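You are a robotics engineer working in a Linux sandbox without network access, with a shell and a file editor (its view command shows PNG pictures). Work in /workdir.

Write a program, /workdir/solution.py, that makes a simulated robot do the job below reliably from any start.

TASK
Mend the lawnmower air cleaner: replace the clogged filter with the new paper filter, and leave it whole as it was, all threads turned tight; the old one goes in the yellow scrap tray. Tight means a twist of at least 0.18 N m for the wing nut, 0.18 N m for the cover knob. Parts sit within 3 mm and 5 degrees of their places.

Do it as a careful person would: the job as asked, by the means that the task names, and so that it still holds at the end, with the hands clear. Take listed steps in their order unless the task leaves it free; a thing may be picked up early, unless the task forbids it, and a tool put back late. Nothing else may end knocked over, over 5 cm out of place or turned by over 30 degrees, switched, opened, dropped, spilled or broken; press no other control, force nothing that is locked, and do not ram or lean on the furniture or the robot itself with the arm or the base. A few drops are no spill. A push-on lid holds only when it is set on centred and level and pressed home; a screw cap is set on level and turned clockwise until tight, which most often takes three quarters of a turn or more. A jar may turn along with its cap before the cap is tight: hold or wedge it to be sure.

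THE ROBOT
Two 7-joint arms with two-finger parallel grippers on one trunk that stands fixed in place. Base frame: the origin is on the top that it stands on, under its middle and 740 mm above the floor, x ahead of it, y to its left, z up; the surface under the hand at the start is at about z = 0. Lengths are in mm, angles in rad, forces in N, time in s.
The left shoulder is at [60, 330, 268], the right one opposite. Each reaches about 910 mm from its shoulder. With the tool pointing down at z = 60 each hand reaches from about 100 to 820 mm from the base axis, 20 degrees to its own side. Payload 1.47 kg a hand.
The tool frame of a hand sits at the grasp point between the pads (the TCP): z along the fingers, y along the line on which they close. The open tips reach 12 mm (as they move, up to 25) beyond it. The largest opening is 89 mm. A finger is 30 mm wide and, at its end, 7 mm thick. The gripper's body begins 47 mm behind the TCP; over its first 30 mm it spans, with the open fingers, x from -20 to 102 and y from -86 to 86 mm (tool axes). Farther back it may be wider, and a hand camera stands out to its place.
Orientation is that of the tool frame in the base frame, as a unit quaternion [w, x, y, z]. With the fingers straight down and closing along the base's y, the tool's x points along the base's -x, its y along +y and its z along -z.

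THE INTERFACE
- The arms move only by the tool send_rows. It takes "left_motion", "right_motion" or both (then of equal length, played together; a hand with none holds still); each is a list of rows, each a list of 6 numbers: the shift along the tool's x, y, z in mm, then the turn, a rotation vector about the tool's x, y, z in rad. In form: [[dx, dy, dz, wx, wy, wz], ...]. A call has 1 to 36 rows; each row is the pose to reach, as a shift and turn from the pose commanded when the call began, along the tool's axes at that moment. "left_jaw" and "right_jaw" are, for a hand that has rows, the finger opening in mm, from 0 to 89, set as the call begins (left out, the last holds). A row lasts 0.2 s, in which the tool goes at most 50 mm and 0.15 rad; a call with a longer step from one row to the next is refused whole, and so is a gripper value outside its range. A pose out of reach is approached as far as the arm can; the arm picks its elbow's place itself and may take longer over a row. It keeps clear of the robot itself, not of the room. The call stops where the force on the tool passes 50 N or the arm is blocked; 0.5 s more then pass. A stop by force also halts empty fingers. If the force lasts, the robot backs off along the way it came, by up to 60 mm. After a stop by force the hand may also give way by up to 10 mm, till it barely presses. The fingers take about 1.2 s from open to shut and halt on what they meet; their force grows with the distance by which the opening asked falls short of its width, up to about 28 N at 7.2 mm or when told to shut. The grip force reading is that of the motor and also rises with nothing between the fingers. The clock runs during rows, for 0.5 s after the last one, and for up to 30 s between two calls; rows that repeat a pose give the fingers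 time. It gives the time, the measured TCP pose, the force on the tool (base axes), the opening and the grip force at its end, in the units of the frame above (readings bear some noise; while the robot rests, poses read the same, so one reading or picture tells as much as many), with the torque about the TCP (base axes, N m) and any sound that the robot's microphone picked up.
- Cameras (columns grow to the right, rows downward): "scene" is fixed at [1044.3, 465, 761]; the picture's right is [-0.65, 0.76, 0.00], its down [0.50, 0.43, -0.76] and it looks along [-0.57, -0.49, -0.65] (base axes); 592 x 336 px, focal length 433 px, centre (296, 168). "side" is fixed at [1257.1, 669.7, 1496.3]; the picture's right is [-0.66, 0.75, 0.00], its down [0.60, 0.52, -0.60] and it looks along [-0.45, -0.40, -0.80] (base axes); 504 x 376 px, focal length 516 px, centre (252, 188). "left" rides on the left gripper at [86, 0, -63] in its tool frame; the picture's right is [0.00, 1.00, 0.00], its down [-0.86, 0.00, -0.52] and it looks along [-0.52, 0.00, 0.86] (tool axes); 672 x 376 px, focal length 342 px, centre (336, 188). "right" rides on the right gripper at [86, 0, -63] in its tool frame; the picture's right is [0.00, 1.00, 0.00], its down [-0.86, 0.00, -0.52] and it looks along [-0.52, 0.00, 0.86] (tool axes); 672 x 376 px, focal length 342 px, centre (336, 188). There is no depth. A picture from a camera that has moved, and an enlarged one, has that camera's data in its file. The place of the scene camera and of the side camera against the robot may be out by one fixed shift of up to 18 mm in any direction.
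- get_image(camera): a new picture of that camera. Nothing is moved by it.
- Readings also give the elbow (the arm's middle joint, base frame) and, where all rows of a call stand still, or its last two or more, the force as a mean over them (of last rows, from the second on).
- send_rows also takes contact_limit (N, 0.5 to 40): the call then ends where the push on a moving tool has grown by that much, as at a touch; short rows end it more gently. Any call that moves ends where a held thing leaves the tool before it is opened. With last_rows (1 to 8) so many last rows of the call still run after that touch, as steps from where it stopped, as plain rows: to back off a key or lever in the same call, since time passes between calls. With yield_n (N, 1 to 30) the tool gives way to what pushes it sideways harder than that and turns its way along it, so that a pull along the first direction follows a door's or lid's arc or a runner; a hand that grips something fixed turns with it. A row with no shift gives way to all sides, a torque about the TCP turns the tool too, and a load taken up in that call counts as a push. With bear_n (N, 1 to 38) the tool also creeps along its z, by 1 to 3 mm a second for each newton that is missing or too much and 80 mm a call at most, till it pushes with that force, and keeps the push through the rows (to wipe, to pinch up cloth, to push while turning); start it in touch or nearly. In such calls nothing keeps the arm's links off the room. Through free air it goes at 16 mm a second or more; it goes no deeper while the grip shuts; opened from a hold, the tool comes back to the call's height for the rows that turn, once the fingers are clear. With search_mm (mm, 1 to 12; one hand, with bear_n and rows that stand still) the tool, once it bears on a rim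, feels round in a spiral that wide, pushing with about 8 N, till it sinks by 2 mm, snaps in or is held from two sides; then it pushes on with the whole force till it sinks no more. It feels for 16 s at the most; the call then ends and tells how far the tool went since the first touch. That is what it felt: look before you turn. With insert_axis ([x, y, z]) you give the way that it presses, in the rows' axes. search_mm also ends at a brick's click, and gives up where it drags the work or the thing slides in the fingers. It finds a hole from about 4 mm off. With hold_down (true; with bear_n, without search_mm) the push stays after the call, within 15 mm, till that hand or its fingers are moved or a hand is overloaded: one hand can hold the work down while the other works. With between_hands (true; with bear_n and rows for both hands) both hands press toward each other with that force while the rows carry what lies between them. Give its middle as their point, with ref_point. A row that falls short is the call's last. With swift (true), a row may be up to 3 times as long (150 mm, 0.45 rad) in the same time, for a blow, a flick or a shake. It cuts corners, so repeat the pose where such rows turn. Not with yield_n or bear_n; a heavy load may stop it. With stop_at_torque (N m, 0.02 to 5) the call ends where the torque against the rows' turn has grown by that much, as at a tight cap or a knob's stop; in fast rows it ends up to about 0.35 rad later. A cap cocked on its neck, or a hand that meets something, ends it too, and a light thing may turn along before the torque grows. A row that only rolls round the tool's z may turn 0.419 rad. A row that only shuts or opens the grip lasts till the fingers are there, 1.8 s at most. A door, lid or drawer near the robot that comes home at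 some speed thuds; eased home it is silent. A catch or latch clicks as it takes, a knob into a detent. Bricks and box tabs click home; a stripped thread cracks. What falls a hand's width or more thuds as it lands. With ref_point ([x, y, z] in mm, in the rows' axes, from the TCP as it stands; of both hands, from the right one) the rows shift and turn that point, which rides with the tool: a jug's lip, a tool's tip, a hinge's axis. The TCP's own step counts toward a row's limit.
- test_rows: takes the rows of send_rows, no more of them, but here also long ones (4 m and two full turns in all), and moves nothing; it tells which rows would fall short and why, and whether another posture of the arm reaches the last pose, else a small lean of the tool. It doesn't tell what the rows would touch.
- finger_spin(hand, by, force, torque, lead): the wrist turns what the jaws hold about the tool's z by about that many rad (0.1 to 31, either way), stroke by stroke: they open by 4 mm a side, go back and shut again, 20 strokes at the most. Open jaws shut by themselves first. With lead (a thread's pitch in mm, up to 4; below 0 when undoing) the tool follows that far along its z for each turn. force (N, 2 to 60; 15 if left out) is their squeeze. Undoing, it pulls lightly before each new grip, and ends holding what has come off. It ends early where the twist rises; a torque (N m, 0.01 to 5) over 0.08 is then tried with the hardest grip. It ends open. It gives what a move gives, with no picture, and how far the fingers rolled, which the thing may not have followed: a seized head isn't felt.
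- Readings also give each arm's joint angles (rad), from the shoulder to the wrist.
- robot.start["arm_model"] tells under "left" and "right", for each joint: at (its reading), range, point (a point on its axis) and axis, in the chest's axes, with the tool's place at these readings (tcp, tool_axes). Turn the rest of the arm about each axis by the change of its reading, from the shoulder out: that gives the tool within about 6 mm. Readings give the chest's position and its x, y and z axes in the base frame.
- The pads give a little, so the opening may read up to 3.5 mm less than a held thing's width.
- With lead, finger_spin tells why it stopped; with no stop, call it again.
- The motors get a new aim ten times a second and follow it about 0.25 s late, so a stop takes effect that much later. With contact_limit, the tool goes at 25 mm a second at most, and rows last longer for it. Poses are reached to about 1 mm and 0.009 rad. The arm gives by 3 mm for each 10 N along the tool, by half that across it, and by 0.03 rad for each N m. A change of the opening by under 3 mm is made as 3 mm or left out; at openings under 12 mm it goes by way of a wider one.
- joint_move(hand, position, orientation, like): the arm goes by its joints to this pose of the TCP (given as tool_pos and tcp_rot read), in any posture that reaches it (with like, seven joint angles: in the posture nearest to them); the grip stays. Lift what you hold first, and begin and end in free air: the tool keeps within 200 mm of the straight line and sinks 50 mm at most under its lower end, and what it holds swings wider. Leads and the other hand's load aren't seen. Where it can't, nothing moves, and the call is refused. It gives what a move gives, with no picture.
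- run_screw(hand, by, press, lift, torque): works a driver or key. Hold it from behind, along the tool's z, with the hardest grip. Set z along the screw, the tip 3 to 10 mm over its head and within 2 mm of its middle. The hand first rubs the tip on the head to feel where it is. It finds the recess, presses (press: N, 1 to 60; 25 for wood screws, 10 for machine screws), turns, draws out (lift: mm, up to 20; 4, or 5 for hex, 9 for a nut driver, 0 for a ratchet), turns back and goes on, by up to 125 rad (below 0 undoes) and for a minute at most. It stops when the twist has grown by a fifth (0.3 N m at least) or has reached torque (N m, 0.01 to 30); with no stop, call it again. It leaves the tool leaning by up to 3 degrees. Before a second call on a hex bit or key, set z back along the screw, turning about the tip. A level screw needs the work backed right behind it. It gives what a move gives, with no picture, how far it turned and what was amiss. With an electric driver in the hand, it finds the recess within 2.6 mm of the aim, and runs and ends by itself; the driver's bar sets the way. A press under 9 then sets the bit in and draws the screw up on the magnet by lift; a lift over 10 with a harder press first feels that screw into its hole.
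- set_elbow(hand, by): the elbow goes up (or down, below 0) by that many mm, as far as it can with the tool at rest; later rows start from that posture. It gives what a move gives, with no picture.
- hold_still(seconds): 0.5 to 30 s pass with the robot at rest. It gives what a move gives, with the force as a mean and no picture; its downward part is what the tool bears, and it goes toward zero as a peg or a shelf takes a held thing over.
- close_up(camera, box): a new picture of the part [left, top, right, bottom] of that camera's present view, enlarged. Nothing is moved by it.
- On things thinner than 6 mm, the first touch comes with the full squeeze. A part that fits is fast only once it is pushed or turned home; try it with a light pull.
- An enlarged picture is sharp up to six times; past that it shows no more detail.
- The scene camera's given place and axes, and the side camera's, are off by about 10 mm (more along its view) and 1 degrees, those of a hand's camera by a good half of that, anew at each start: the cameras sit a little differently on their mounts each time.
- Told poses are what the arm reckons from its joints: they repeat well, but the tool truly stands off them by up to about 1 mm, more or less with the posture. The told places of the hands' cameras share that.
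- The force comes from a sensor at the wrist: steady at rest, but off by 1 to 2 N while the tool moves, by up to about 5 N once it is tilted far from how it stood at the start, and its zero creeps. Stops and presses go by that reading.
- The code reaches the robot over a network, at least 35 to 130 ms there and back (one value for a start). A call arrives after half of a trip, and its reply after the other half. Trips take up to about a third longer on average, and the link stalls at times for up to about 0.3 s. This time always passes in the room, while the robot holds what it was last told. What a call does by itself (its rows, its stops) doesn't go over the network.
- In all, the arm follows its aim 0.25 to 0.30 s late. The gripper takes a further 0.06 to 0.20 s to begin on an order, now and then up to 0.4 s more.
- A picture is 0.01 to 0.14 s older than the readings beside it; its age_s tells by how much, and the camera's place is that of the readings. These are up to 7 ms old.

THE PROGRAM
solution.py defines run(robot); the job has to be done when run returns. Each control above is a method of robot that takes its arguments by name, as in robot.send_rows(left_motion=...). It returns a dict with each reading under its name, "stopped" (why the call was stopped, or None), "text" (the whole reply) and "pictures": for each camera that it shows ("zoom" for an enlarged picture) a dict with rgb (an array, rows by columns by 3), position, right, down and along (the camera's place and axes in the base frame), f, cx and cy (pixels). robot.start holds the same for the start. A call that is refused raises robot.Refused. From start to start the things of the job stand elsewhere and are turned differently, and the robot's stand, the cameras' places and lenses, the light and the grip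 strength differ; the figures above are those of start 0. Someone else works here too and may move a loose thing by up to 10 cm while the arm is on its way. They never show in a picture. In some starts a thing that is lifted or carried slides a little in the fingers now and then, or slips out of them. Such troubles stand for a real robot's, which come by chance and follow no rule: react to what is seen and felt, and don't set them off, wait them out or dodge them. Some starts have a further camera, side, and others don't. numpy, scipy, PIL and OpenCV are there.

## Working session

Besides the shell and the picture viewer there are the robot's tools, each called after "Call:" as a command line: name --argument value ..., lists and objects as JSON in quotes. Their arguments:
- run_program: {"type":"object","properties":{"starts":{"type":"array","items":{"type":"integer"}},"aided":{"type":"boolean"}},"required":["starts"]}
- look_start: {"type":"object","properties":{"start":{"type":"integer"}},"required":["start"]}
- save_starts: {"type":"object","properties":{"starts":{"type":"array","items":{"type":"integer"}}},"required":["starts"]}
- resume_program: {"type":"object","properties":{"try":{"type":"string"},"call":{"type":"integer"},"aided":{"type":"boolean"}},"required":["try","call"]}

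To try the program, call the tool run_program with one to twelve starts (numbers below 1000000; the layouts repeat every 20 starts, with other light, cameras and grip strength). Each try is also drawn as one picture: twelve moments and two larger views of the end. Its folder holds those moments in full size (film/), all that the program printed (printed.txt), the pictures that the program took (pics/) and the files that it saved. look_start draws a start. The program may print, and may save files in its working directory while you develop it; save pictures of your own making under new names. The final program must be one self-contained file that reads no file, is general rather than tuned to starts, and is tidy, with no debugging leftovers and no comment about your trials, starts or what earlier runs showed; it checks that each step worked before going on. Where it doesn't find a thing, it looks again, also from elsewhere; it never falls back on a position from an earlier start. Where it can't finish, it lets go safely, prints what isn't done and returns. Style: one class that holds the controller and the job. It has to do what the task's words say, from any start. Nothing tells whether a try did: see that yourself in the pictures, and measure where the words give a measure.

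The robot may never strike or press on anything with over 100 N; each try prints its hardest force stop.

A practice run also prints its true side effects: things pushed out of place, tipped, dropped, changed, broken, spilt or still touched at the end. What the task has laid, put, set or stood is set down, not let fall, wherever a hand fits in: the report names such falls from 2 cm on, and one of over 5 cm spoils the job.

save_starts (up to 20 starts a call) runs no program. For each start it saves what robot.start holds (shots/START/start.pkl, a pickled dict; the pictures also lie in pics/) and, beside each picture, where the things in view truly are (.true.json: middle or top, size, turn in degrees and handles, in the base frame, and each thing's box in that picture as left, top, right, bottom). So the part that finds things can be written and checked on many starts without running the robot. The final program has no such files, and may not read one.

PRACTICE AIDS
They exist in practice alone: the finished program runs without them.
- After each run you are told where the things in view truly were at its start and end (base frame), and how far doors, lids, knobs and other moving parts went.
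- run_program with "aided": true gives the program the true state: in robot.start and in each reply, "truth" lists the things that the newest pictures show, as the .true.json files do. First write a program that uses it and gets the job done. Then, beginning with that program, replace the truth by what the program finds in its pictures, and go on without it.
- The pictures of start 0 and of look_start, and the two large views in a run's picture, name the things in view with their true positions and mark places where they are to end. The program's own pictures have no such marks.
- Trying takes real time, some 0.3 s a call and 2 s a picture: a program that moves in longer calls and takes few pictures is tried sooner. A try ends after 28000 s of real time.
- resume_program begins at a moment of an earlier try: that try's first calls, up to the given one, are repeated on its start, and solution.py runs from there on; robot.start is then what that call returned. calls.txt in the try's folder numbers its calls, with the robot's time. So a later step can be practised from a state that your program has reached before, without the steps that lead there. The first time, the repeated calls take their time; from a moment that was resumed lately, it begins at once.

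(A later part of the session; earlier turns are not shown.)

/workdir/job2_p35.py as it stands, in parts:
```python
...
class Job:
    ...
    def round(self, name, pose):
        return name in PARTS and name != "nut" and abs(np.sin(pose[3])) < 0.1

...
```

Call:
run_program --starts '[400,401,402,403,404,405,406,407,408,409,410,411]' --aided true

```text
start 400: the program ran to its end; ended at 716 s after 359 calls; force stops 0; side effects: none; picture: runs/064_start400/film.png
truly, at the start (base frame, mm): mower carburettor middle [591.0, -50.0, 84.0], turned 177.0 degrees; paper filter middle [389.0, 72.0, 26.0], turned -1.0 degrees; air filter cover middle [591.0, -50.0, 113.0], turned 177.0 degrees; cover knob middle [591.0, -50.0, 163.0], turned 177.0 degrees; yellow scrap tray top [820.0, -108.0, 4.0], turned 180.0 degrees; leaflet middle [600.0, -311.0, 133.0], turned -178.0 degrees
truly, at the end (base frame, mm): mower carburettor middle [591.0, -50.0, 84.0], turned 177.0 degrees; paper filter middle [592.0, -50.0, 104.0], turned -19.0 degrees; air filter cover middle [591.0, -51.0, 113.0], turned -179.0 degrees; cover knob middle [591.0, -50.0, 164.0], turned 11.0 degrees; clogged filter middle [820.0, -109.0, 30.0], turned -127.0 degrees; yellow scrap tray top [820.0, -108.0, 4.0], turned 180.0 degrees; leaflet middle [600.0, -311.0, 133.0], turned -178.0 degrees; yellow scrap tray middle [820.0, -108.0, 18.0], turned 180.0 degrees; pliers middle [800.0, 202.0, 8.0], turned 178.0 degrees
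The new filter is fitted, both threads are tight and the old filter is in the tray.
main right calls 359 sim 716.4 cpu 19

start 401: the program ran to its end; ended at 652 s after 276 calls; force stops 0; side effects: none; picture: runs/064_start401/film.png
truly, at the start (base frame, mm): mower carburettor middle [357.0, 60.0, 84.0], turned -88.0 degrees; paper filter middle [386.0, -177.0, 26.0], turned -145.0 degrees; air filter cover middle [357.0, 60.0, 113.0], turned -88.0 degrees; cover knob middle [357.0, 60.0, 163.0], turned -88.0 degrees; yellow scrap tray top [458.0, 270.0, 4.0], turned -90.0 degrees
truly, at the end (base frame, mm): mower carburettor middle [357.0, 60.0, 84.0], turned -88.0 degrees; air filter cover middle [357.0, 60.0, 113.0], turned -86.0 degrees; cover knob middle [357.0, 60.0, 164.0], turned 110.0 degrees; clogged filter middle [463.0, 270.0, 30.0], turned -58.0 degrees; yellow scrap tray top [458.0, 270.0, 4.0], turned -90.0 degrees; yellow scrap tray middle [458.0, 270.0, 18.0], turned -90.0 degrees; leaflet middle [698.0, 137.0, 133.0], turned -87.0 degrees; pliers middle [148.0, 250.0, 8.0], turned -92.0 degrees
The new filter is fitted, both threads are tight and the old filter is in the tray.
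main left calls 276 sim 651.7 cpu 19

start 402: the program ran to its end; ended at 700 s after 289 calls; force stops 0; side effects: none; picture: runs/064_start402/film.png
truly, at the start (base frame, mm): mower carburettor middle [151.0, 113.0, 84.0], turned -151.0 degrees; paper filter middle [235.0, -147.0, 26.0], turned 63.0 degrees; air filter cover middle [151.0, 113.0, 113.0], turned -151.0 degrees; cover knob middle [151.0, 113.0, 163.0], turned -151.0 degrees; yellow scrap tray top [301.0, -21.0, 4.0], turned -39.0 degrees; leaflet middle [537.0, -75.0, 133.0], turned -137.0 degrees; yellow scrap tray middle [301.0, -21.0, 18.0], turned -39.0 degrees; pliers middle [211.0, 355.0, 8.0], turned -137.0 degrees
truly, at the end (base frame, mm): mower carburettor middle [151.0, 112.0, 84.0], turned -152.0 degrees; paper filter middle [151.0, 112.0, 104.0], turned 157.0 degrees; air filter cover middle [152.0, 112.0, 113.0], turned -150.0 degrees; cover knob middle [151.0, 112.0, 164.0], turned 47.0 degrees; clogged filter middle [304.0, -22.0, 30.0], turned 156.0 degrees; yellow scrap tray top [301.0, -21.0, 4.0], turned -39.0 degrees; yellow scrap tray middle [301.0, -21.0, 18.0], turned -39.0 degrees; leaflet middle [537.0, -75.0, 133.0], turned -137.0 degrees; pliers middle [211.0, 355.0, 8.0], turned -137.0 degrees
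  at call 143 fit/put_on_stud/view_carburettor/look_at_stud/hop/travel Trouble: the other hand is in the way.
The new filter is fitted, both threads are tight and the old filter is in the tray.
main left calls 289 sim 699.9 cpu 21

start 403: the program ran to its end; ended at 629 s after 269 calls; force stops 0; side effects: none; picture: runs/064_start403/film.png
truly, at the start (base frame, mm): mower carburettor middle [427.0, 38.0, 84.0], turned -110.0 degrees; paper filter middle [487.0, -269.0, 26.0], turned -158.0 degrees; air filter cover middle [427.0, 38.0, 113.0], turned -110.0 degrees; cover knob middle [427.0, 38.0, 163.0], turned -110.0 degrees; yellow scrap tray top [458.0, 270.0, 4.0], turned -90.0 degrees
truly, at the end (base frame, mm): mower carburettor middle [427.0, 38.0, 84.0], turned -110.0 degrees; paper filter middle [427.0, 37.0, 104.0], turned -79.0 degrees; air filter cover middle [428.0, 38.0, 113.0], turned -110.0 degrees; cover knob middle [427.0, 38.0, 164.0], turned 84.0 degrees; clogged filter middle [458.0, 269.0, 30.0], turned -141.0 degrees; yellow scrap tray top [458.0, 270.0, 4.0], turned -90.0 degrees; leaflet middle [686.0, 178.0, 133.0], turned -95.0 degrees; yellow scrap tray middle [458.0, 270.0, 18.0], turned -90.0 degrees
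The new filter is fitted, both threads are tight and the old filter is in the tray.
main right calls 269 sim 629.4 cpu 19

start 404: the program ran to its end; ended at 723 s after 317 calls; force stops 0; side effects: none; picture: runs/064_start404/film.png
truly, at the start (base frame, mm): mower carburettor middle [213.0, -43.0, 84.0], turned -92.0 degrees; paper filter middle [316.0, -229.0, 26.0], turned -40.0 degrees; air filter cover middle [213.0, -43.0, 113.0], turned -92.0 degrees; cover knob middle [213.0, -43.0, 163.0], turned -92.0 degrees; yellow scrap tray top [358.0, 170.0, 4.0], turned -90.0 degrees; leaflet middle [560.0, 113.0, 133.0], turned -93.0 degrees; yellow scrap tray middle [358.0, 170.0, 18.0], turned -90.0 degrees
truly, at the end (base frame, mm): mower carburettor middle [213.0, -42.0, 84.0], turned -93.0 degrees; paper filter middle [213.0, -42.0, 104.0], turned 15.0 degrees; air filter cover middle [214.0, -42.0, 113.0], turned -93.0 degrees; cover knob middle [213.0, -42.0, 164.0], turned 87.0 degrees; clogged filter middle [362.0, 171.0, 30.0], turned -40.0 degrees; yellow scrap tray top [358.0, 170.0, 4.0], turned -90.0 degrees; yellow scrap tray middle [358.0, 170.0, 18.0], turned -90.0 degrees; pliers middle [48.0, 150.0, 8.0], turned -92.0 degrees; leaflet middle [560.0, 113.0, 133.0], turned -93.0 degrees
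   SLID nut [-0. -1. 19.] [-26.  28. 215.] w 0.0 call 117 298.9 remove/set_down/hop/travel
  at call 117 remove/set_down/hop/travel Trouble: the nut slipped out of the fingers.
The new filter is fitted, both threads are tight and the old filter is in the tray.
main left calls 317 sim 723.3 cpu 28

start 405: the program ran to its end; ended at 718 s after 351 calls; force stops 0; side effects: none; picture: runs/064_start405/film.png
truly, at the start (base frame, mm): mower carburettor middle [605.0, -64.0, 84.0], turned -160.0 degrees; paper filter middle [408.0, 71.0, 26.0], turned 61.0 degrees; air filter cover middle [605.0, -64.0, 113.0], turned -160.0 degrees; cover knob middle [605.0, -64.0, 163.0], turned -160.0 degrees; yellow scrap tray top [820.0, -108.0, 4.0], turned 180.0 degrees; leaflet middle [704.0, -318.0, 133.0], turned 170.0 degrees
truly, at the end (base frame, mm): mower carburettor middle [605.0, -64.0, 84.0], turned -160.0 degrees; paper filter middle [605.0, -64.0, 104.0], turned 54.0 degrees; air filter cover middle [605.0, -65.0, 113.0], turned -156.0 degrees; cover knob middle [605.0, -64.0, 164.0], turned 34.0 degrees; clogged filter middle [820.0, -108.0, 30.0], turned -104.0 degrees; yellow scrap tray top [820.0, -108.0, 4.0], turned 180.0 degrees; leaflet middle [704.0, -318.0, 133.0], turned 170.0 degrees; yellow scrap tray middle [820.0, -108.0, 18.0], turned 180.0 degrees; pliers middle [800.0, 202.0, 8.0], turned 178.0 degrees
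The new filter is fitted, both threads are tight and the old filter is in the tray.
main right calls 351 sim 718.2 cpu 18

start 406: the program ran to its end; ended at 695 s after 299 calls; force stops 0; side effects: none; picture: runs/064_start406/film.png
truly, at the start (base frame, mm): mower carburettor middle [612.0, 73.0, 84.0], turned 180.0 degrees; paper filter middle [444.0, 65.0, 26.0], turned -142.0 degrees; air filter cover middle [612.0, 73.0, 113.0], turned 180.0 degrees; cover knob middle [612.0, 73.0, 163.0], turned 180.0 degrees; yellow scrap tray top [820.0, -108.0, 4.0], turned 180.0 degrees; leaflet middle [560.0, -316.0, 133.0], turned -172.0 degrees
truly, at the end (base frame, mm): mower carburettor middle [612.0, 73.0, 84.0], turned 180.0 degrees; paper filter middle [612.0, 72.0, 104.0], turned -10.0 degrees; air filter cover middle [613.0, 72.0, 113.0], turned 176.0 degrees; cover knob middle [612.0, 73.0, 164.0], turned 12.0 degrees; clogged filter middle [820.0, -111.0, 30.0], turned 135.0 degrees; yellow scrap tray top [820.0, -108.0, 4.0], turned 180.0 degrees; leaflet middle [560.0, -316.0, 133.0], turned -172.0 degrees; yellow scrap tray middle [820.0, -108.0, 18.0], turned 180.0 degrees
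The new filter is fitted, both threads are tight and the old filter is in the tray.
main left calls 299 sim 695.3 cpu 20

start 407: the program ran to its end; ended at 635 s after 271 calls; force stops 0; side effects: none; picture: runs/064_start407/film.png
truly, at the start (base frame, mm): mower carburettor middle [332.0, -43.0, 84.0], turned -97.0 degrees; paper filter middle [400.0, -203.0, 26.0], turned -2.0 degrees; air filter cover middle [332.0, -43.0, 113.0], turned -97.0 degrees; cover knob middle [332.0, -43.0, 163.0], turned -97.0 degrees; yellow scrap tray top [458.0, 270.0, 4.0], turned -90.0 degrees; yellow scrap tray middle [458.0, 270.0, 18.0], turned -90.0 degrees; leaflet middle [634.0, 69.0, 133.0], turned -91.0 degrees; pliers middle [148.0, 250.0, 8.0], turned -92.0 degrees
truly, at the end (base frame, mm): mower carburettor middle [332.0, -43.0, 84.0], turned -97.0 degrees; paper filter middle [332.0, -43.0, 104.0], turned 1.0 degrees; air filter cover middle [332.0, -43.0, 113.0], turned -95.0 degrees; cover knob middle [332.0, -43.0, 164.0], turned 98.0 degrees; clogged filter middle [461.0, 270.0, 30.0], turned -11.0 degrees; yellow scrap tray top [458.0, 270.0, 4.0], turned -90.0 degrees; leaflet middle [634.0, 69.0, 133.0], turned -91.0 degrees; yellow scrap tray middle [458.0, 270.0, 18.0], turned -90.0 degrees
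The new filter is fitted, both threads are tight and the old filter is in the tray.
main left calls 271 sim 634.9 cpu 18

start 408: the program ran to its end; ended at 677 s after 280 calls; force stops 0; side effects: none; picture: runs/064_start408/film.png
truly, at the start (base frame, mm): mower carburettor middle [337.0, -6.0, 84.0], turned -144.0 degrees; paper filter middle [189.0, -177.0, 26.0], turned -164.0 degrees; air filter cover middle [337.0, -6.0, 113.0], turned -144.0 degrees; cover knob middle [337.0, -6.0, 163.0], turned -144.0 degrees; yellow scrap tray top [515.0, 150.0, 4.0], turned -135.0 degrees
truly, at the end (base frame, mm): mower carburettor middle [337.0, -6.0, 84.0], turned -144.0 degrees; paper filter middle [337.0, -6.0, 104.0], turned -136.0 degrees; air filter cover middle [338.0, -5.0, 113.0], turned -139.0 degrees; cover knob middle [337.0, -6.0, 164.0], turned 50.0 degrees; clogged filter middle [517.0, 147.0, 30.0], turned -130.0 degrees; yellow scrap tray top [515.0, 150.0, 4.0], turned -135.0 degrees; leaflet middle [586.0, -74.0, 133.0], turned -138.0 degrees; yellow scrap tray middle [515.0, 150.0, 18.0], turned -135.0 degrees
The new filter is fitted, both threads are tight and the old filter is in the tray.
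main left calls 280 sim 676.7 cpu 20

start 409: the program ran to its end; ended at 682 s after 281 calls; force stops 0; side effects: none; picture: runs/064_start409/film.png
truly, at the start (base frame, mm): mower carburettor middle [248.0, -37.0, 84.0], turned -100.0 degrees; paper filter middle [359.0, -242.0, 26.0], turned 120.0 degrees; air filter cover middle [248.0, -37.0, 113.0], turned -100.0 degrees; cover knob middle [248.0, -37.0, 163.0], turned -100.0 degrees; yellow scrap tray top [358.0, 170.0, 4.0], turned -90.0 degrees; leaflet middle [555.0, -86.0, 133.0], turned -92.0 degrees; yellow scrap tray middle [358.0, 170.0, 18.0], turned -90.0 degrees
truly, at the end (base frame, mm): mower carburettor middle [249.0, -37.0, 84.0], turned -100.0 degrees; paper filter middle [249.0, -36.0, 104.0], turned 79.0 degrees; air filter cover middle [249.0, -36.0, 113.0], turned -95.0 degrees; cover knob middle [249.0, -37.0, 164.0], turned 94.0 degrees; clogged filter middle [361.0, 169.0, 30.0], turned -17.0 degrees; yellow scrap tray top [358.0, 170.0, 4.0], turned -90.0 degrees; yellow scrap tray middle [358.0, 170.0, 18.0], turned -90.0 degrees; leaflet middle [555.0, -86.0, 133.0], turned -92.0 degrees; pliers middle [48.0, 150.0, 8.0], turned -92.0 degrees
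The new filter is fitted, both threads are tight and the old filter is in the tray.
main left calls 281 sim 682.1 cpu 18

start 410: the program ran to its end; ended at 666 s after 281 calls; force stops 0; side effects: none; picture: runs/064_start410/film.png
truly, at the start (base frame, mm): mower carburettor middle [182.0, -15.0, 84.0], turned -77.0 degrees; paper filter middle [349.0, -254.0, 26.0], turned -169.0 degrees; air filter cover middle [182.0, -15.0, 113.0], turned -77.0 degrees; cover knob middle [182.0, -15.0, 163.0], turned -77.0 degrees; yellow scrap tray top [358.0, 170.0, 4.0], turned -90.0 degrees; leaflet middle [563.0, 83.0, 133.0], turned -87.0 degrees; yellow scrap tray middle [358.0, 170.0, 18.0], turned -90.0 degrees
truly, at the end (base frame, mm): mower carburettor middle [182.0, -15.0, 84.0], turned -77.0 degrees; paper filter middle [182.0, -15.0, 104.0], turned -149.0 degrees; air filter cover middle [182.0, -14.0, 113.0], turned -80.0 degrees; cover knob middle [182.0, -15.0, 164.0], turned 120.0 degrees; clogged filter middle [361.0, 171.0, 30.0], turned -24.0 degrees; yellow scrap tray top [358.0, 170.0, 4.0], turned -90.0 degrees; pliers middle [48.0, 150.0, 8.0], turned -92.0 degrees; yellow scrap tray middle [358.0, 170.0, 18.0], turned -90.0 degrees; leaflet middle [563.0, 83.0, 133.0], turned -87.0 degrees
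The new filter is fitted, both threads are tight and the old filter is in the tray.
main left calls 281 sim 666.0 cpu 18

start 411: the program ran to its end; ended at 664 s after 274 calls; force stops 0; side effects: none; picture: runs/064_start411/film.png
truly, at the start (base frame, mm): mower carburettor middle [153.0, -97.0, 84.0], turned -104.0 degrees; paper filter middle [283.0, -300.0, 26.0], turned 61.0 degrees; air filter cover middle [153.0, -97.0, 113.0], turned -104.0 degrees; cover knob middle [153.0, -97.0, 163.0], turned -104.0 degrees; yellow scrap tray top [258.0, 220.0, 4.0], turned -90.0 degrees; leaflet middle [485.0, 45.0, 133.0], turned -97.0 degrees
truly, at the end (base frame, mm): mower carburettor middle [153.0, -97.0, 84.0], turned -104.0 degrees; paper filter middle [152.0, -96.0, 104.0], turned -142.0 degrees; air filter cover middle [154.0, -97.0, 113.0], turned -103.0 degrees; cover knob middle [153.0, -97.0, 164.0], turned 88.0 degrees; yellow scrap tray top [258.0, 220.0, 4.0], turned -90.0 degrees; leaflet middle [485.0, 45.0, 133.0], turned -97.0 degrees; yellow scrap tray middle [258.0, 220.0, 18.0], turned -90.0 degrees
The new filter is fitted, both threads are tight and the old filter is in the tray.
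main right calls 274 sim 664.3 cpu 17
```

```bash
cd /workdir && ls runs | tail -14 && grep -c leant runs/064*/trace.txt; grep -h "NOTE tight\|NOTE rests" runs/064*/trace.txt | paste - - - - - - | cut -c1-260; ls runs/064_start411
```

```text
062_start315
063_start315
064_start400
064_start401
064_start402
064_start403
064_start404
064_start405
064_start406
064_start407
064_start408
064_start409
064_start410
064_start411
runs/064_start400/trace.txt:0
runs/064_start401/trace.txt:0
runs/064_start402/trace.txt:0
runs/064_start403/trace.txt:0
runs/064_start404/trace.txt:0
runs/064_start405/trace.txt:0
runs/064_start406/trace.txt:0
runs/064_start407/trace.txt:0
runs/064_start408/trace.txt:0
runs/064_start409/trace.txt:0
runs/064_start410/trace.txt:0
runs/064_start411/trace.txt:0
   NOTE rests [ 0.0064466  -0.00992266  0.09988333]	   NOTE rests [-0.03403025  0.01553606  0.19562042]	   NOTE tight [0.3  0.31 0.39]	   NOTE rests [-0.00557301 -0.00114049 -0.10026693]	   NOTE rests [-0.00691048  0.06843904  0.20942065]	   NOTE tight [0.37 0
   NOTE rests [ 0.0155463  -0.01695685  0.00625147]	   NOTE rests [-0.01292123  0.01854305  0.00115852]	   NOTE tight [0.32 0.36 0.38]	   NOTE rests [ 0.00912045 -0.01671321  0.20039734]	   NOTE rests [-0.14718849  0.60816741 -0.40055517]	   NOTE tight [0.34 0
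   NOTE rests [-0.87049543  0.70569432 -0.09856903]	   NOTE rests [-0.00193775 -0.01520259 -0.40321635]	   NOTE tight [0.25 0.53 0.49]	   NOTE rests [-0.00643883 -0.01876899  0.10067615]	   NOTE rests [-0.74387987  0.56992358  0.09984797]	   NOTE tight [0.28 0
   NOTE rests [-0.00525034 -0.00149347  0.30145541]	   NOTE rests [-0.02363808  0.00287809  0.20009403]	   NOTE tight [0.19 0.45 0.45]	   NOTE rests [-0.01567224  0.01930036 -0.29863313]	   NOTE rests [ 0.00210101 -0.03173338  0.19750244]	   NOTE tight [0.32 0
   NOTE rests [-0.22740086  0.00706397 -0.69887344]	   NOTE rests [-0.02902171  0.01139055 -0.29690021]	   NOTE tight [0.25 0.35 0.41]	   NOTE rests [ 0.00394792 -0.00173573 -0.10041288]	   NOTE rests [-1.07288304e+00  1.39093401e-01 -6.99445411e-04]	   NOTE t
   NOTE rests [ 0.01339023 -0.00156314  0.30195521]	   NOTE rests [-0.03308803  0.0324349  -0.20220135]	   NOTE tight [0.33 0.39 0.4 ]	   NOTE rests [-0.00546573 -0.01790917  0.30175816]	   NOTE rests [ 0.02618755 -0.12658978  0.38914971]	   NOTE tight [0.24 0
   NOTE rests [-0.00552863 -0.01588919  0.00302148]	   NOTE rests [ 0.03927782 -0.03263399 -0.19991082]	   NOTE tight [0.3  0.35 0.41]	   NOTE rests [-1.53775623e-02  1.98382103e-04 -1.99219391e-01]	   NOTE rests [ 0.05649887 -0.03985911  0.19806474]	   NOTE t
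   NOTE rests [ 0.00231181 -0.01861173 -0.09842195]	   NOTE rests [ 0.00465461  0.01879055 -0.29612511]	   NOTE tight [0.04 0.58 0.48]	   NOTE rests [-0.00501736 -0.00437458 -0.10040037]	   NOTE rests [0.02014626 0.0520168  0.20424581]	   NOTE tight [0.32 0.3 
   NOTE rests [ 3.81608173e+00 -9.72238096e-01 -5.34233497e-04]	   NOTE rests [-0.00442805 -0.01371597 -0.09890626]	   NOTE tight [0.25 0.33 0.4 ]	   NOTE rests [-6.28102739e-03  2.84355798e-04  4.02479939e-01]	   NOTE rests [ 0.0485912  -0.01558331  0.3004039
   NOTE rests [-0.01192914  0.0075199  -0.10272315]	   NOTE rests [-0.03211226  0.03815286  0.10498569]	   NOTE tight [0.31 0.27 0.42]	   NOTE rests [-0.01333401 -0.00293841  0.19932902]	   NOTE rests [-0.85081321 -0.17687345 -0.10006425]	   NOTE tight [0.27 0
   NOTE rests [-0.01145205  0.00355534  0.00183297]	   NOTE rests [-0.01351846  0.02530211  0.1024663 ]	   NOTE tight [0.32 0.34 0.31]	   NOTE rests [-0.0073919  -0.00600227 -0.09925721]	   NOTE rests [0.03560563 0.02783155 0.20078154]	   NOTE tight [0.35 0.29
   NOTE rests [0.78611628 9.45110654 0.20065867]	   NOTE rests [0.00612817 0.01840148 0.29967496]	   NOTE tight [0.27 0.37 0.43]	   NOTE rests [ 0.0006624  -0.01525288 -0.09939846]	   NOTE rests [ 0.02131935 -0.02510271  0.39821094]	   NOTE tight [0.34 0.28 0.
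calls.txt
film
film.png
pics
pics.pkl
printed.txt
solution.py
trace.txt
```

View /workdir/runs/064_start411/film.png

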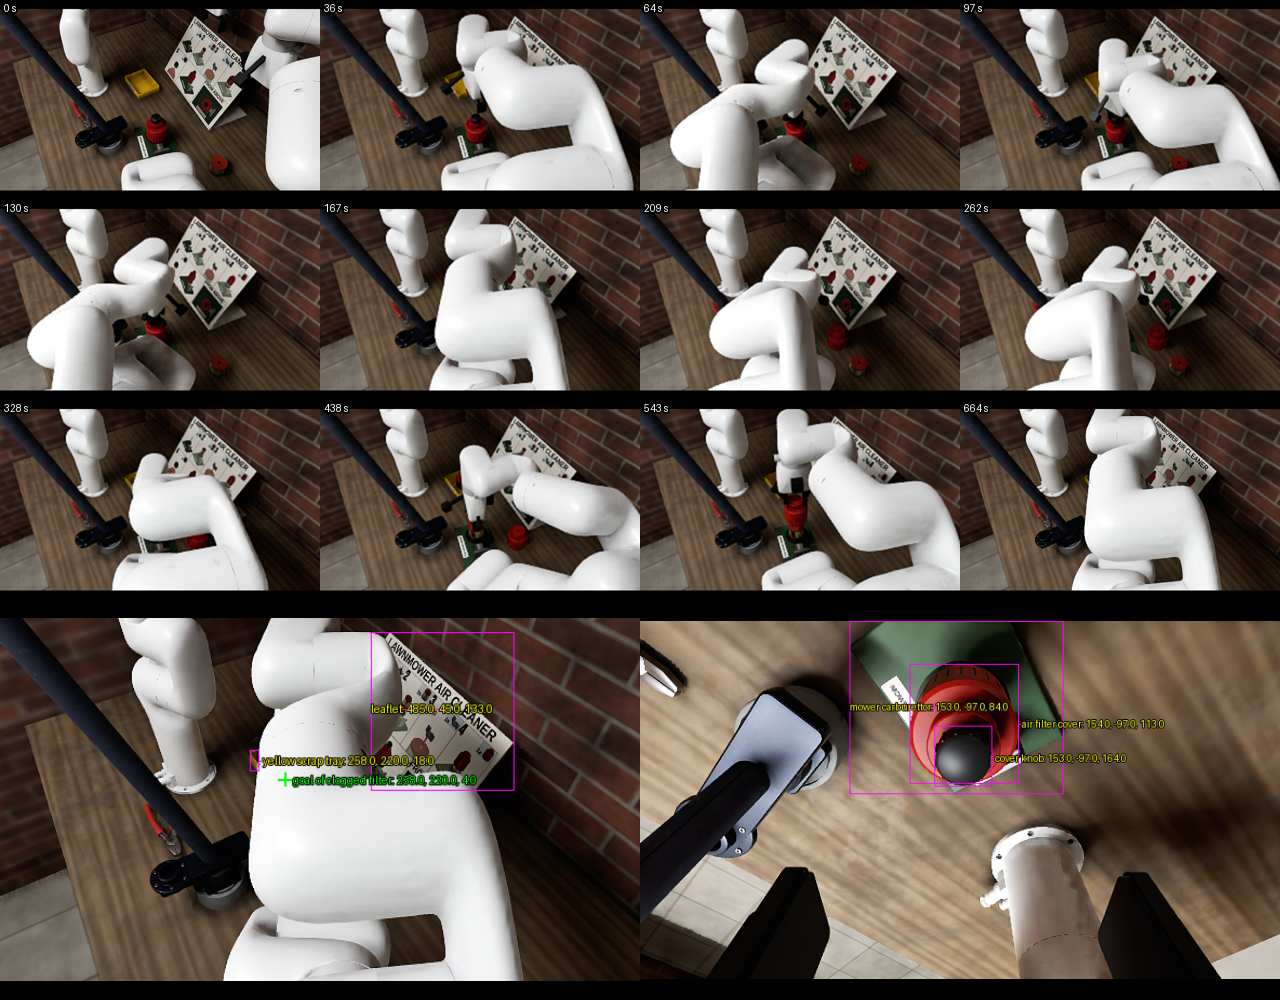

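```bash
cd /workdir; grep -n "STEP\|NOTE rests" runs/064_start411/trace.txt; awk '/STEP scrap/,/STEP fit \(.nut/' runs/064_start411/trace.txt | cut -c1-330 | tail -32
```

```text
1:STEP survey ()
28:STEP remove ('knob',)
70:STEP remove ('cover',)
88:STEP remove ('nut',)
146:STEP scrap ('old filter',)
167:STEP fit ('new filter',)
184:   NOTE rests [0.78611628 9.45110654 0.20065867]
191:STEP fit ('nut',)
205:   NOTE rests [0.00612817 0.01840148 0.29967496]
257:STEP fit ('cover',)
271:   NOTE rests [ 0.0006624  -0.01525288 -0.09939846]
278:STEP fit ('knob',)
292:   NOTE rests [ 0.02131935 -0.02510271  0.39821094]
325:STEP finish ()
   NOTE tray 0.51 0.41 d[-0.3  0.9] h90/-90.0 tip0.0 z0 | 0.51 0.44 d[-0.2  1.4] h90/-90.0 tip0.0 z0
133 341.4 send_rows r scrap/set_down/hop/travel [258.3 222.2  86.3] lean 0.01 q [0.  0.9 1.5] elb [ 126. -144.  491.] F [0.0, -0.2, -0.9] Tz 0.01 w 55.2 old filter  in-hand [ 0.  1. 31.] tilt 0 yaw 173.0  
134 346.1 send_rows r scrap/set_down/slide [258.5 222.2  61.7] lean 0.01 q [0.  0.8 1.5] elb [ 129. -136.  483.] F [-0.1, -0.1, 0.2] Tz 0.0 w 55.2 old filter  in-hand [ 1.  1. 32.] tilt 0 yaw 173.0 stopped in row 20 (right hand): the force on the tool changed by as much as was asked; the commanded pose now lies on the row's line
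135 347.4 send_rows r scrap/set_down/jaws [258.  221.2  61.5] lean 0.01 q [0.  0.8 1.5] elb [ 129. -137.  484.] F [0.0, 0.1, -0.4] Tz 0.0 w 73.3 old filter  in-hand [ 1. -0. 31.] tilt 0 yaw 173.0  
136 349.0 send_rows r scrap/set_down/travel [259.2 221.1 140.1] lean 0.01 q [0.  1.  1.5] elb [ 121. -161.  506.] F [0.0, -0.2, -0.3] Tz -0.01 w 73.3 None   
137 get_image scrap/set_down/locate/look taken
   NOTE old filter 0.46 0.40 d[-0.2  0.5] h-83/173.0 tip0.0 z4 | 0.45 0.40 d[-0.2  0.5] h-83/173.0 tip0.0 z4
STEP fit ('new filter',)
138 test_rows fetch/pick/first_in_reach/reaches every row is in reach
139 353.6 send_rows r fetch/pick/hop/travel [ 284.  -299.7   98. ] lean 0.0 q [-0.3  0.9  2. ] elb [ -79. -417.  517.] F [0.1, -0.3, 0.1] Tz 0.0 w 76.3 None   
140 get_image fetch/pick/locate/look taken
   NOTE new filter 0.77 0.35 d[2.  0.1] h0/61.0 tip0.0 z0 | 0.77 0.35 d[1.9 0.1] h0/61.0 tip0.0 z0
141 354.8 send_rows r fit/fetch/pick/travel [ 284.3 -299.5   98.2] lean 0.0 q [-0.3  0.9  2. ] elb [ -79. -417.  516.] F [0.0, -0.1, -0.1] Tz 0.0 w 76.3 None   
142 358.6 send_rows r fit/fetch/pick/slide [ 284.8 -300.1   52.1] lean 0.0 q [-0.4  0.6  2. ] elb [ -27. -393.  546.] F [-0.3, -0.1, -0.1] Tz 0.0 w 76.3 None   
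143 360.6 send_rows r fetch/pick/shut/jaws [ 284.8 -300.1   52.9] lean 0.0 q [-0.4  0.6  2. ] elb [ -28. -393.  545.] F [-0.3, 0.0, 0.3] Tz 0.01 w 56.1 None   
144 361.7 send_rows r pick/lift/<genexpr>/slide [ 284.2 -299.8   63.1] lean 0.0 q [-0.4  0.7  1.9] elb [ -43. -399.  539.] F [-0.2, 0.0, -1.1] Tz -0.01 w 56.1 new filter  in-hand [ 0.  0. 27.] tilt 0 yaw 61.0  
145 368.6 send_rows r view_carburettor/look_at_stud/hop/travel [ 207.3 -130.6  245.2] lean 0.0 q [-0.3  1.4  0.1] elb [  70. -535.  484.] F [0.1, 0.0, -0.6] Tz 0.0 w 56.1 new filter  in-hand [-0. -0. 27.] tilt 0 yaw -141.0  
146 get_image put_on_stud/view_carburettor/look_at_stud/look taken
   NOTE carburettor 0.23 0.18 d[-1.4 -8.4] h255/-104.0 tip0.0 z0 | 0.23 0.18 d[-1.5 -8.6] h255/-104.0 tip0.0 z0
147 370.6 send_rows r fit/put_on_stud/travel [ 151.4 -105.5  229.8] lean 0.0 q [-0.3  1.3  0.3] elb [  82. -527.  490.] F [-0.2, -0.2, -0.8] Tz -0.01 w 56.1 new filter  in-hand [-1. -0. 27.] tilt 0 yaw -141.0  
148 373.6 send_rows r fit/put_on_stud/slide [ 151.3 -104.6  182. ] lean 0.01 q [-0.3  1.2  0.3] elb [  76. -521.  496.] F [0.6, 1.8, -0.2] Tz 0.0 w 56.1 new filter  in-hand [-1. -0. 27.] tilt 1 yaw -142.0 stopped in row 12 (right hand): the force on the tool changed by as much as was asked; the commanded pose now lies on the row
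149 376.9 send_rows r fit/put_on_stud [153.1 -98.6 172.6] lean 0.01 q [-0.3  1.1  0.3] elb [  77. -510.  505.] F [-0.1, 1.4, -0.2] Tz 0.0 w 56.1 new filter  in-hand [-1.  0. 27.] tilt 1 yaw -142.0 stopped in row 2 (right hand): it sank and bears again, or is held from two sides; the commanded pose is now the measured one ['the r
150 378.0 send_rows r fit/put_on_stud/slide [152.7 -98.5 171.1] lean 0.01 q [-0.3  1.1  0.3] elb [  76. -509.  505.] F [-0.1, 0.3, -0.8] Tz -0.01 w 56.1 new filter  in-hand [-1.  1. 27.] tilt 1 yaw -142.0 stopped in row 2 (right hand): the force on the tool changed by as much as was asked; the commanded pose now lies on the row'
151 384.2 send_rows r fit/put_on_stud [152.5 -95.8 131. ] lean 0.01 q [-0.3  0.9  0.3] elb [  75. -486.  521.] F [0.0, -0.3, 0.5] Tz 0.0 w 56.1 new filter  in-hand [-0.  0. 27.] tilt 0 yaw -142.0 stopped in row 2 (right hand): it sank and bears again, or is held from two sides; the commanded pose is now the measured one ['the ri
   NOTE rests [0.78611628 9.45110654 0.20065867]
152 385.7 send_rows r fit/jaws [152.5 -95.8 131. ] lean 0.01 q [-0.3  0.9  0.3] elb [  75. -486.  521.] F [0.0, -0.1, -0.1] Tz 0.0 w 78.1 new filter  in-hand [-0.  0. 27.] tilt 0 yaw -142.0  
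153 387.2 send_rows r fit/travel [152.5 -96.3 228.2] lean 0.01 q [-0.2  1.3  0.3] elb [  75. -517.  499.] F [0.1, 0.0, -0.3] Tz 0.0 w 78.1 None   
154 388.0 send_rows r view_carburettor/look_at_stud/hop/travel [ 147.2 -116.3  228. ] lean 0.0 q [-0.2  1.3  0.2] elb [  70. -537.  482.] F [0.1, 0.1, -0.1] Tz -0.01 w 78.1 None   
155 get_image on_stud/view_carburettor/look_at_stud/look taken
   NOTE carburettor 0.58 0.30 d[0.6 1.1] h256/-104.0 tip0.0 z0 | 0.53 0.27 d[0.6 1.2] h264/-104.0 tip0.0 z0
   NOTE new filter -1.00 0.75 d[0.6 0.1] h0/-142.0 tip0.0 z78
STEP fit ('nut',)
```

```bash
cd /workdir && awk '/STEP fit \(.new/,/STEP fit \(.nut/' runs/064_start408/trace.txt | cut -c1-330 | tail -16; cat crop.py
```

```text
156 383.5 send_rows l fetch/pick/shut/jaws [169.2 -70.2  53.5] lean 0.0 q [-0.2  0.6 -1.4] elb [119. 250. 549.] F [-0.5, 0.0, -0.2] Tz 0.02 w 55.6 None   
157 384.5 send_rows l pick/lift/<genexpr>/slide [169.4 -69.7  63.1] lean 0.0 q [-0.2  0.6 -1.4] elb [111. 255. 552.] F [-0.4, 0.0, -1.1] Tz 0.0 w 55.6 new filter  in-hand [-0. -0. 27.] tilt 0 yaw 110.0  
158 390.2 send_rows l view_carburettor/look_at_stud/hop/travel [378.1  43.4 245.8] lean 0.0 q [ 0.1  1.1 -0.2] elb [ 48. 303. 564.] F [-0.8, 0.5, -0.8] Tz 0.0 w 55.6 new filter  in-hand [-1. -0. 27.] tilt 0 yaw -136.0  
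159 get_image put_on_stud/view_carburettor/look_at_stud/look taken
   NOTE carburettor 0.39 0.30 d[-3.6  0.7] h216/-144.0 tip0.0 z0 | 0.39 0.30 d[-3.6  0.7] h216/-144.0 tip0.0 z0
160 392.1 send_rows l fit/put_on_stud/travel [333.6  -6.4 230.7] lean 0.0 q [ 0.1  1.1 -0.1] elb [ 50. 299. 564.] F [-0.5, -0.2, -0.3] Tz 0.0 w 55.6 new filter  in-hand [-1.  0. 27.] tilt 0 yaw -136.0  
161 395.9 send_rows l fit/put_on_stud/slide [334.7  -5.6 162. ] lean 0.0 q [ 0.   0.9 -0. ] elb [ 80. 292. 563.] F [0.4, -0.3, -1.1] Tz 0.0 w 55.6 new filter  in-hand [-0. -1. 27.] tilt 0 yaw -136.0 stopped in row 16 (left hand): the force on the tool changed by as much as was asked; the commanded pose now lies on the row's line
162 401.4 send_rows l fit/put_on_stud [337.3  -6.4 131.4] lean 0.0 q [-0.   0.8  0. ] elb [102. 288. 560.] F [-0.3, -0.2, 1.2] Tz 0.0 w 55.6 new filter  in-hand [-1. -0. 27.] tilt 0 yaw -136.0 stopped in row 2 (left hand): it sank and bears again, or is held from two sides; the commanded pose is now the measured one ['the left t
   NOTE rests [ 3.81608173e+00 -9.72238096e-01 -5.34233497e-04]
163 402.7 send_rows l fit/jaws [337.2  -6.3 131.4] lean 0.0 q [-0.   0.8  0. ] elb [102. 288. 560.] F [-0.2, -0.2, 0.2] Tz 0.0 w 78.0 new filter  in-hand [-0. -0. 27.] tilt 0 yaw -136.0  
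164 404.2 send_rows l fit/travel [337.2  -6.2 227.7] lean 0.0 q [ 0.1  1.1 -0.1] elb [ 54. 299. 564.] F [-0.6, 0.1, -0.7] Tz -0.01 w 78.0 None   
165 405.1 send_rows l view_carburettor/look_at_stud/hop/travel [326.2   3.9 228.2] lean 0.0 q [ 0.1  1.1 -0.1] elb [ 37. 303. 564.] F [-0.3, -0.3, -0.1] Tz 0.01 w 78.0 None   
166 get_image on_stud/view_carburettor/look_at_stud/look taken
   NOTE carburettor 0.63 0.29 d[-0.1  0.4] h215/-144.0 tip0.0 z0 | 0.56 0.25 d[-0.1  0.4] h224/-144.0 tip0.0 z0
   NOTE new filter -1.00 0.76 d[-0.1  0.4] h0/-136.0 tip0.0 z78
STEP fit ('nut',)
from o_wall import *
def crops(run,name,ns,half=60,size=224):
    d=ds.load(run); j=mk(int(run.split('start')[1])); out=[]
    for e in d:
        if (ns(e) if callable(ns) else e['n'] in ns) and e['job'] and name in e['truth']:
            restore(j,e); v=viewof(j,e); t=e['truth'][name]; px,dep=j.project(v,np.array([t['centre']]))
            h=int(half*v['f']/dep[0]/2); im=cv2.getRectSubPix(e['pic']['rgb'],(2*h,2*h),tuple(map(float,px[0])))
            im=cv2.resize(im,(size,size),interpolation=cv2.INTER_CUBIC); cv2.putText(im,f"{run[9:]}/{e['n']} t{t['tilt']}",(3,14),0,0.45,(0,255,255),1,cv2.LINE_AA); out.append(im)
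    return out
def grid(ims,cols=6,out='v.png',gamma=1.0):
    ims=ims+[0*ims[0]]*(-len(ims)%cols); m=np.vstack([np.hstack(ims[i:i+cols]) for i in range(0,len(ims),cols)])
    cv2.imwrite(out,(255*(m/255.)**gamma).astype('u1')[...,::-1])
```

```bash
cd /workdir && cat o_wall.py | head -40; cat o_ex.py | head -40; cat ds.py
```

```text
import sys,glob
from o_sur import *
def restore(j,e):
    for k,v in e['job'].items(): setattr(j,k,pickle.loads(pickle.dumps(v)))
    j.state.update(e['state'])
def survey_views(j,d):
    views=[viewof(j,e,e['tag'][6:]) for e in d if e['tag'] in('start left','start right')]
    sv=[e for e in d if e['tag']=='survey']
    return views+[viewof(j,e,HANDS[i%2]) for i,e in enumerate(sv)]
def wall(j,views):
    pose=j.places['leaflet']; views=[j.masked(v) for v in views]
    t,dd=np.meshgrid(np.arange(-800,800,10.),np.arange(110,210,2.))
    best=[]
    for a in pose[2]+np.arange(-0.26,0.26,0.01):
        R=turn(a); grid=at(pose,0)+t[...,None]*R[:,0]+dd[...,None]*R[:,1]; tot=0
        for v in views:
            px,depth=j.project(v,grid); px[depth<20]=-9; px=px.astype(np.float32)
            seen=cv2.erode(cv2.remap(cv2.erode(v['seen'],np.ones((19,19))),px,None,cv2.INTER_NEAREST),np.ones((9,3)))[2:-2]
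            lg=np.log(cv2.remap(v['rgb'],px,None,cv2.INTER_LINEAR)+4)
            tot=tot+(np.clip((lg[:-4]-lg[4:])[...,1]-0.15,0,.5)*seen).sum(axis=1)
        best.append((tot.max(),a,dd[2+tot.argmax(),0]))
    return max(best),np.median([b[0] for b in best])
if __name__=='__main__':
  ims=[]
  for r in sorted(glob.glob('runs/02[23]_*')):
    run=r[5:]; d=ds.load(run); j=mk(int(run.split('start')[1])); views=survey_views(j,d)
    restore(j,[e for e in d if 'unscrew' in e['tag']][0]); t0=time.time()
    (s,a,dist),med=wall(j,views); pose=j.places['leaflet']
    print(run,round(s),round(med),'leaflet',round(np.degrees(pose[2])),'wall',round(np.degrees(a),1),dist,'offset',round(pose[:2]@turn(a)[:2,1]+dist),round(time.time()-t0,1))
    g=np.stack(np.meshgrid(np.arange(-150,1100,4.),np.arange(-900,900,4.),indexing='ij'),-1); acc=np.zeros(g.shape[:2]+(3,),np.float32); n=np.zeros(g.shape[:2],np.float32)
    for v in views:
        px,dep=j.project(v,np.dstack([g,0*g[...,0]])); px[dep<20]=-9; px=px.astype('f4'); w=cv2.remap(j.masked(v)['seen'],px,None,0)
        acc+=cv2.remap(v['rgb'],px,None,1)*w[...,None]; n+=w
    im=np.clip(1.4*acc/np.maximum(n,1)[...,None],0,255).astype('u1'); P=lambda p:(int((p[1]+900)/4),int((p[0]+150)/4)); c=pose[:2]+dist*turn(a)[:2,1]
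    for t in np.arange(-900,900,60): cv2.circle(im,P(c+t*turn(a)[:2,0]),1,(0,255,255),-1)
    ims.append(im[::-1,::-1].copy())
  ims=ims[:12]
  cv2.imwrite('v.png',np.vstack([np.hstack(ims[i:i+3]) for i in range(0,len(ims),3)])[...,::-1])
from crop import *
import sys,time,os
def prep(r):
    d=ds.load(r); j=mk(int(r.split('start')[1]))
    es=[e for e in d if 'calibrate' in e['tag']][-4:]
    k=[i for i,e in enumerate(d) if e is es[-1]][0]
    restore(j,d[k+1]); j.unsure={}; j.held=None
    views=survey_views(j,d); close=[viewof(j,e) for e in es]; j.tell_ends(close)
    j.first_views=[j.masked(v) for v in views+close]; j.heading=j.places['carburettor'][2]
    return d,j
def back(j,e):
    restore(j,e); c=j.places['carburettor']; c[2]+=PI*(np.cos(c[2]-j.heading)<0)
    if isinstance(j.unsure,set): j.unsure={n:j.aim[j.hand][0] for n in j.unsure}
def run(r,only=None):
    d,j=prep(r); notes=[]
    j.note=lambda *a: notes.append(a)
    groups=[]
    for k,e in enumerate(d):
        if not(e['job'] and 'look_around' in e['tag']): continue
        if groups and groups[-1][0]==k-1 and len(groups[-1][1])<3 and e['n']-groups[-1][1][-1]['n']<12: groups[-1][0]=k; groups[-1][1].append(e)
        else: groups.append([k,[e]])
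    done=[]
    for _,g in groups:
        name=sorted(g[0]['job']['unsure'])[0]; t=g[-1]['truth'][name]
        if only and name not in only: continue
        views=[]
        for e in g: back(j,e); views.append(viewof(j,e))
        rough=j.places[name]; off=np.linalg.norm(rough[:2]-t['centre'][:2])
        key=(name,t['tilt'],t['yaw'],tuple(np.round(rough[:2]/20)))
        if key in done: continue
        done.append(key)
        t0=time.time(); p=j.make_out(views,name,rough); res=[n for n in notes if n[0]==name][-1][1]
        print(r,g[-1]['n'],len(g),name,f'off{off:.0f}',t['tilt'],t['yaw'],'->',None if p is None else f"{np.degrees(p[3]):.0f} {np.degrees(p[2]):.0f} {np.round(p[:2]-t['centre'][:2],1)} z{p[4]:.0f}",' | '.join(f"{a+2*b:.2f}={a:.2f} {b:.2f} t{q[3]:.1f}" for a,b,q in sorted(res,key=lambda x:-x[0]-2*x[1])[:2]),round(time.time()-t0),flush=True)
if __name__=='__main__':
    for r in sys.argv[1:]: run(r,os.environ.get("ONLY"))
import pickle,glob,numpy as np,cv2,sys
def load(run):
    d=pickle.load(open(sorted(glob.glob(f'runs/{run}/pics.pkl'))[-1],'rb'))
    for e in d: e['pic']['rgb']=cv2.imdecode(e['pic']['rgb'],1)
    return d
def sheet(ims,cols=4,w=448,out='v.png',tags=None):
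    h=int(w*376/672); rows=(len(ims)+cols-1)//cols
    m=np.zeros((rows*h,cols*w,3),'u1')
    for i,im in enumerate(ims):
        t=cv2.resize(np.ascontiguousarray(im),(w,h),interpolation=cv2.INTER_AREA)
        if tags: cv2.putText(t,tags[i],(3,14),0,0.45,(0,255,255),1,cv2.LINE_AA)
        m[(i//cols)*h:(i//cols+1)*h,(i%cols)*w:(i%cols+1)*w]=t
    cv2.imwrite(out,m[...,::-1])
if __name__=='__main__':
    d=load(sys.argv[1]); pats=sys.argv[4:]
    d=[e for e in d if not pats or any(p in e['tag'] for p in pats)]
    sheet([e['pic']['rgb'] for e in d],int(sys.argv[2]),int(sys.argv[3]),tags=[f"{e['n']} {e['tag'][-24:]}" for e in d])
```

```bash
cd /workdir && python - <<'E'
import re,glob
rows=[]
for f in sorted(glob.glob('runs/0(58|60|64)*/trace.txt'.replace('(58|60|64)','[56][804]'))):
    L=open(f).read().split('\n'); step=None
    for i,l in enumerate(L):
        if l.startswith('STEP'): step=l[5:]
        if 'get_image put_on_stud/view_carb' in l and i+1<len(L) and 'NOTE carburettor' in L[i+1]:
            m=re.search(r'carburettor (\S+) (\S+) d\[\s*(\S+)\s+(\S+?)\s*\]',L[i+1])
            if m:
                d=(float(m[3])**2+float(m[4])**2)**.5
                rows.append((step,f[5:17],l.split()[0],m[1],m[2],round(d,1)))
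import collections,numpy as np
by=collections.defaultdict(list)
for r in rows: by[r[0]].append(r)
for k,v in by.items():
    d=np.array([r[-1] for r in v]); print(k,len(v),np.percentile(d,[50,80,95,100]).round(1))
    for r in v:
        if r[-1]>1.8: print('   ',r[1:])
E
```

```text
fit ('new filter',) 40 [ 1.   2.7 11.4 44.5]
    ('050_start209', '928', '0.39', '0.28', 2.1)
    ('058_start300', '177', '0.43', '0.23', 2.4)
    ('058_start306', '200', '0.22', '0.16', 44.5)
    ('058_start306', '202', '0.27', '0.12', 4.9)
    ('058_start306', '207', '0.24', '0.17', 10.0)
    ('060_start111', '145', '0.21', '0.18', 9.7)
    ('060_start310', '146', '0.29', '0.10', 37.1)
    ('060_start322', '166', '0.38', '0.24', 2.3)
    ('060_start328', '163', '0.37', '0.22', 6.0)
    ('064_start408', '159', '0.39', '0.30', 3.7)
    ('064_start411', '146', '0.23', '0.18', 8.5)
fit ('nut',) 38 [1.  1.5 2.  3. ]
    ('050_start209', '949', '0.44', '0.24', 2.3)
    ('060_start322', '182', '0.57', '0.26', 3.0)
    ('064_start404', '201', '0.59', '0.32', 1.9)
fit ('cover',) 36 [1.1 1.6 1.8 2.5]
    ('060_start322', '244', '0.49', '0.25', 2.5)
    ('064_start404', '266', '0.46', '0.34', 2.2)
fit ('knob',) 36 [1.3 1.9 2.2 3.2]
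    ('058_start302', '231', '0.63', '0.28', 1.9)
    ('058_start317', '242', '0.53', '0.35', 2.1)
    ('060_start308', '249', '0.59', '0.26', 2.2)
    ('060_start322', '259', '0.65', '0.27', 3.2)
    ('064_start400', '322', '0.67', '0.29', 1.9)
    ('064_start402', '252', '0.67', '0.28', 2.0)
    ('064_start403', '230', '0.70', '0.28', 2.0)
    ('064_start404', '281', '0.54', '0.37', 2.2)
```

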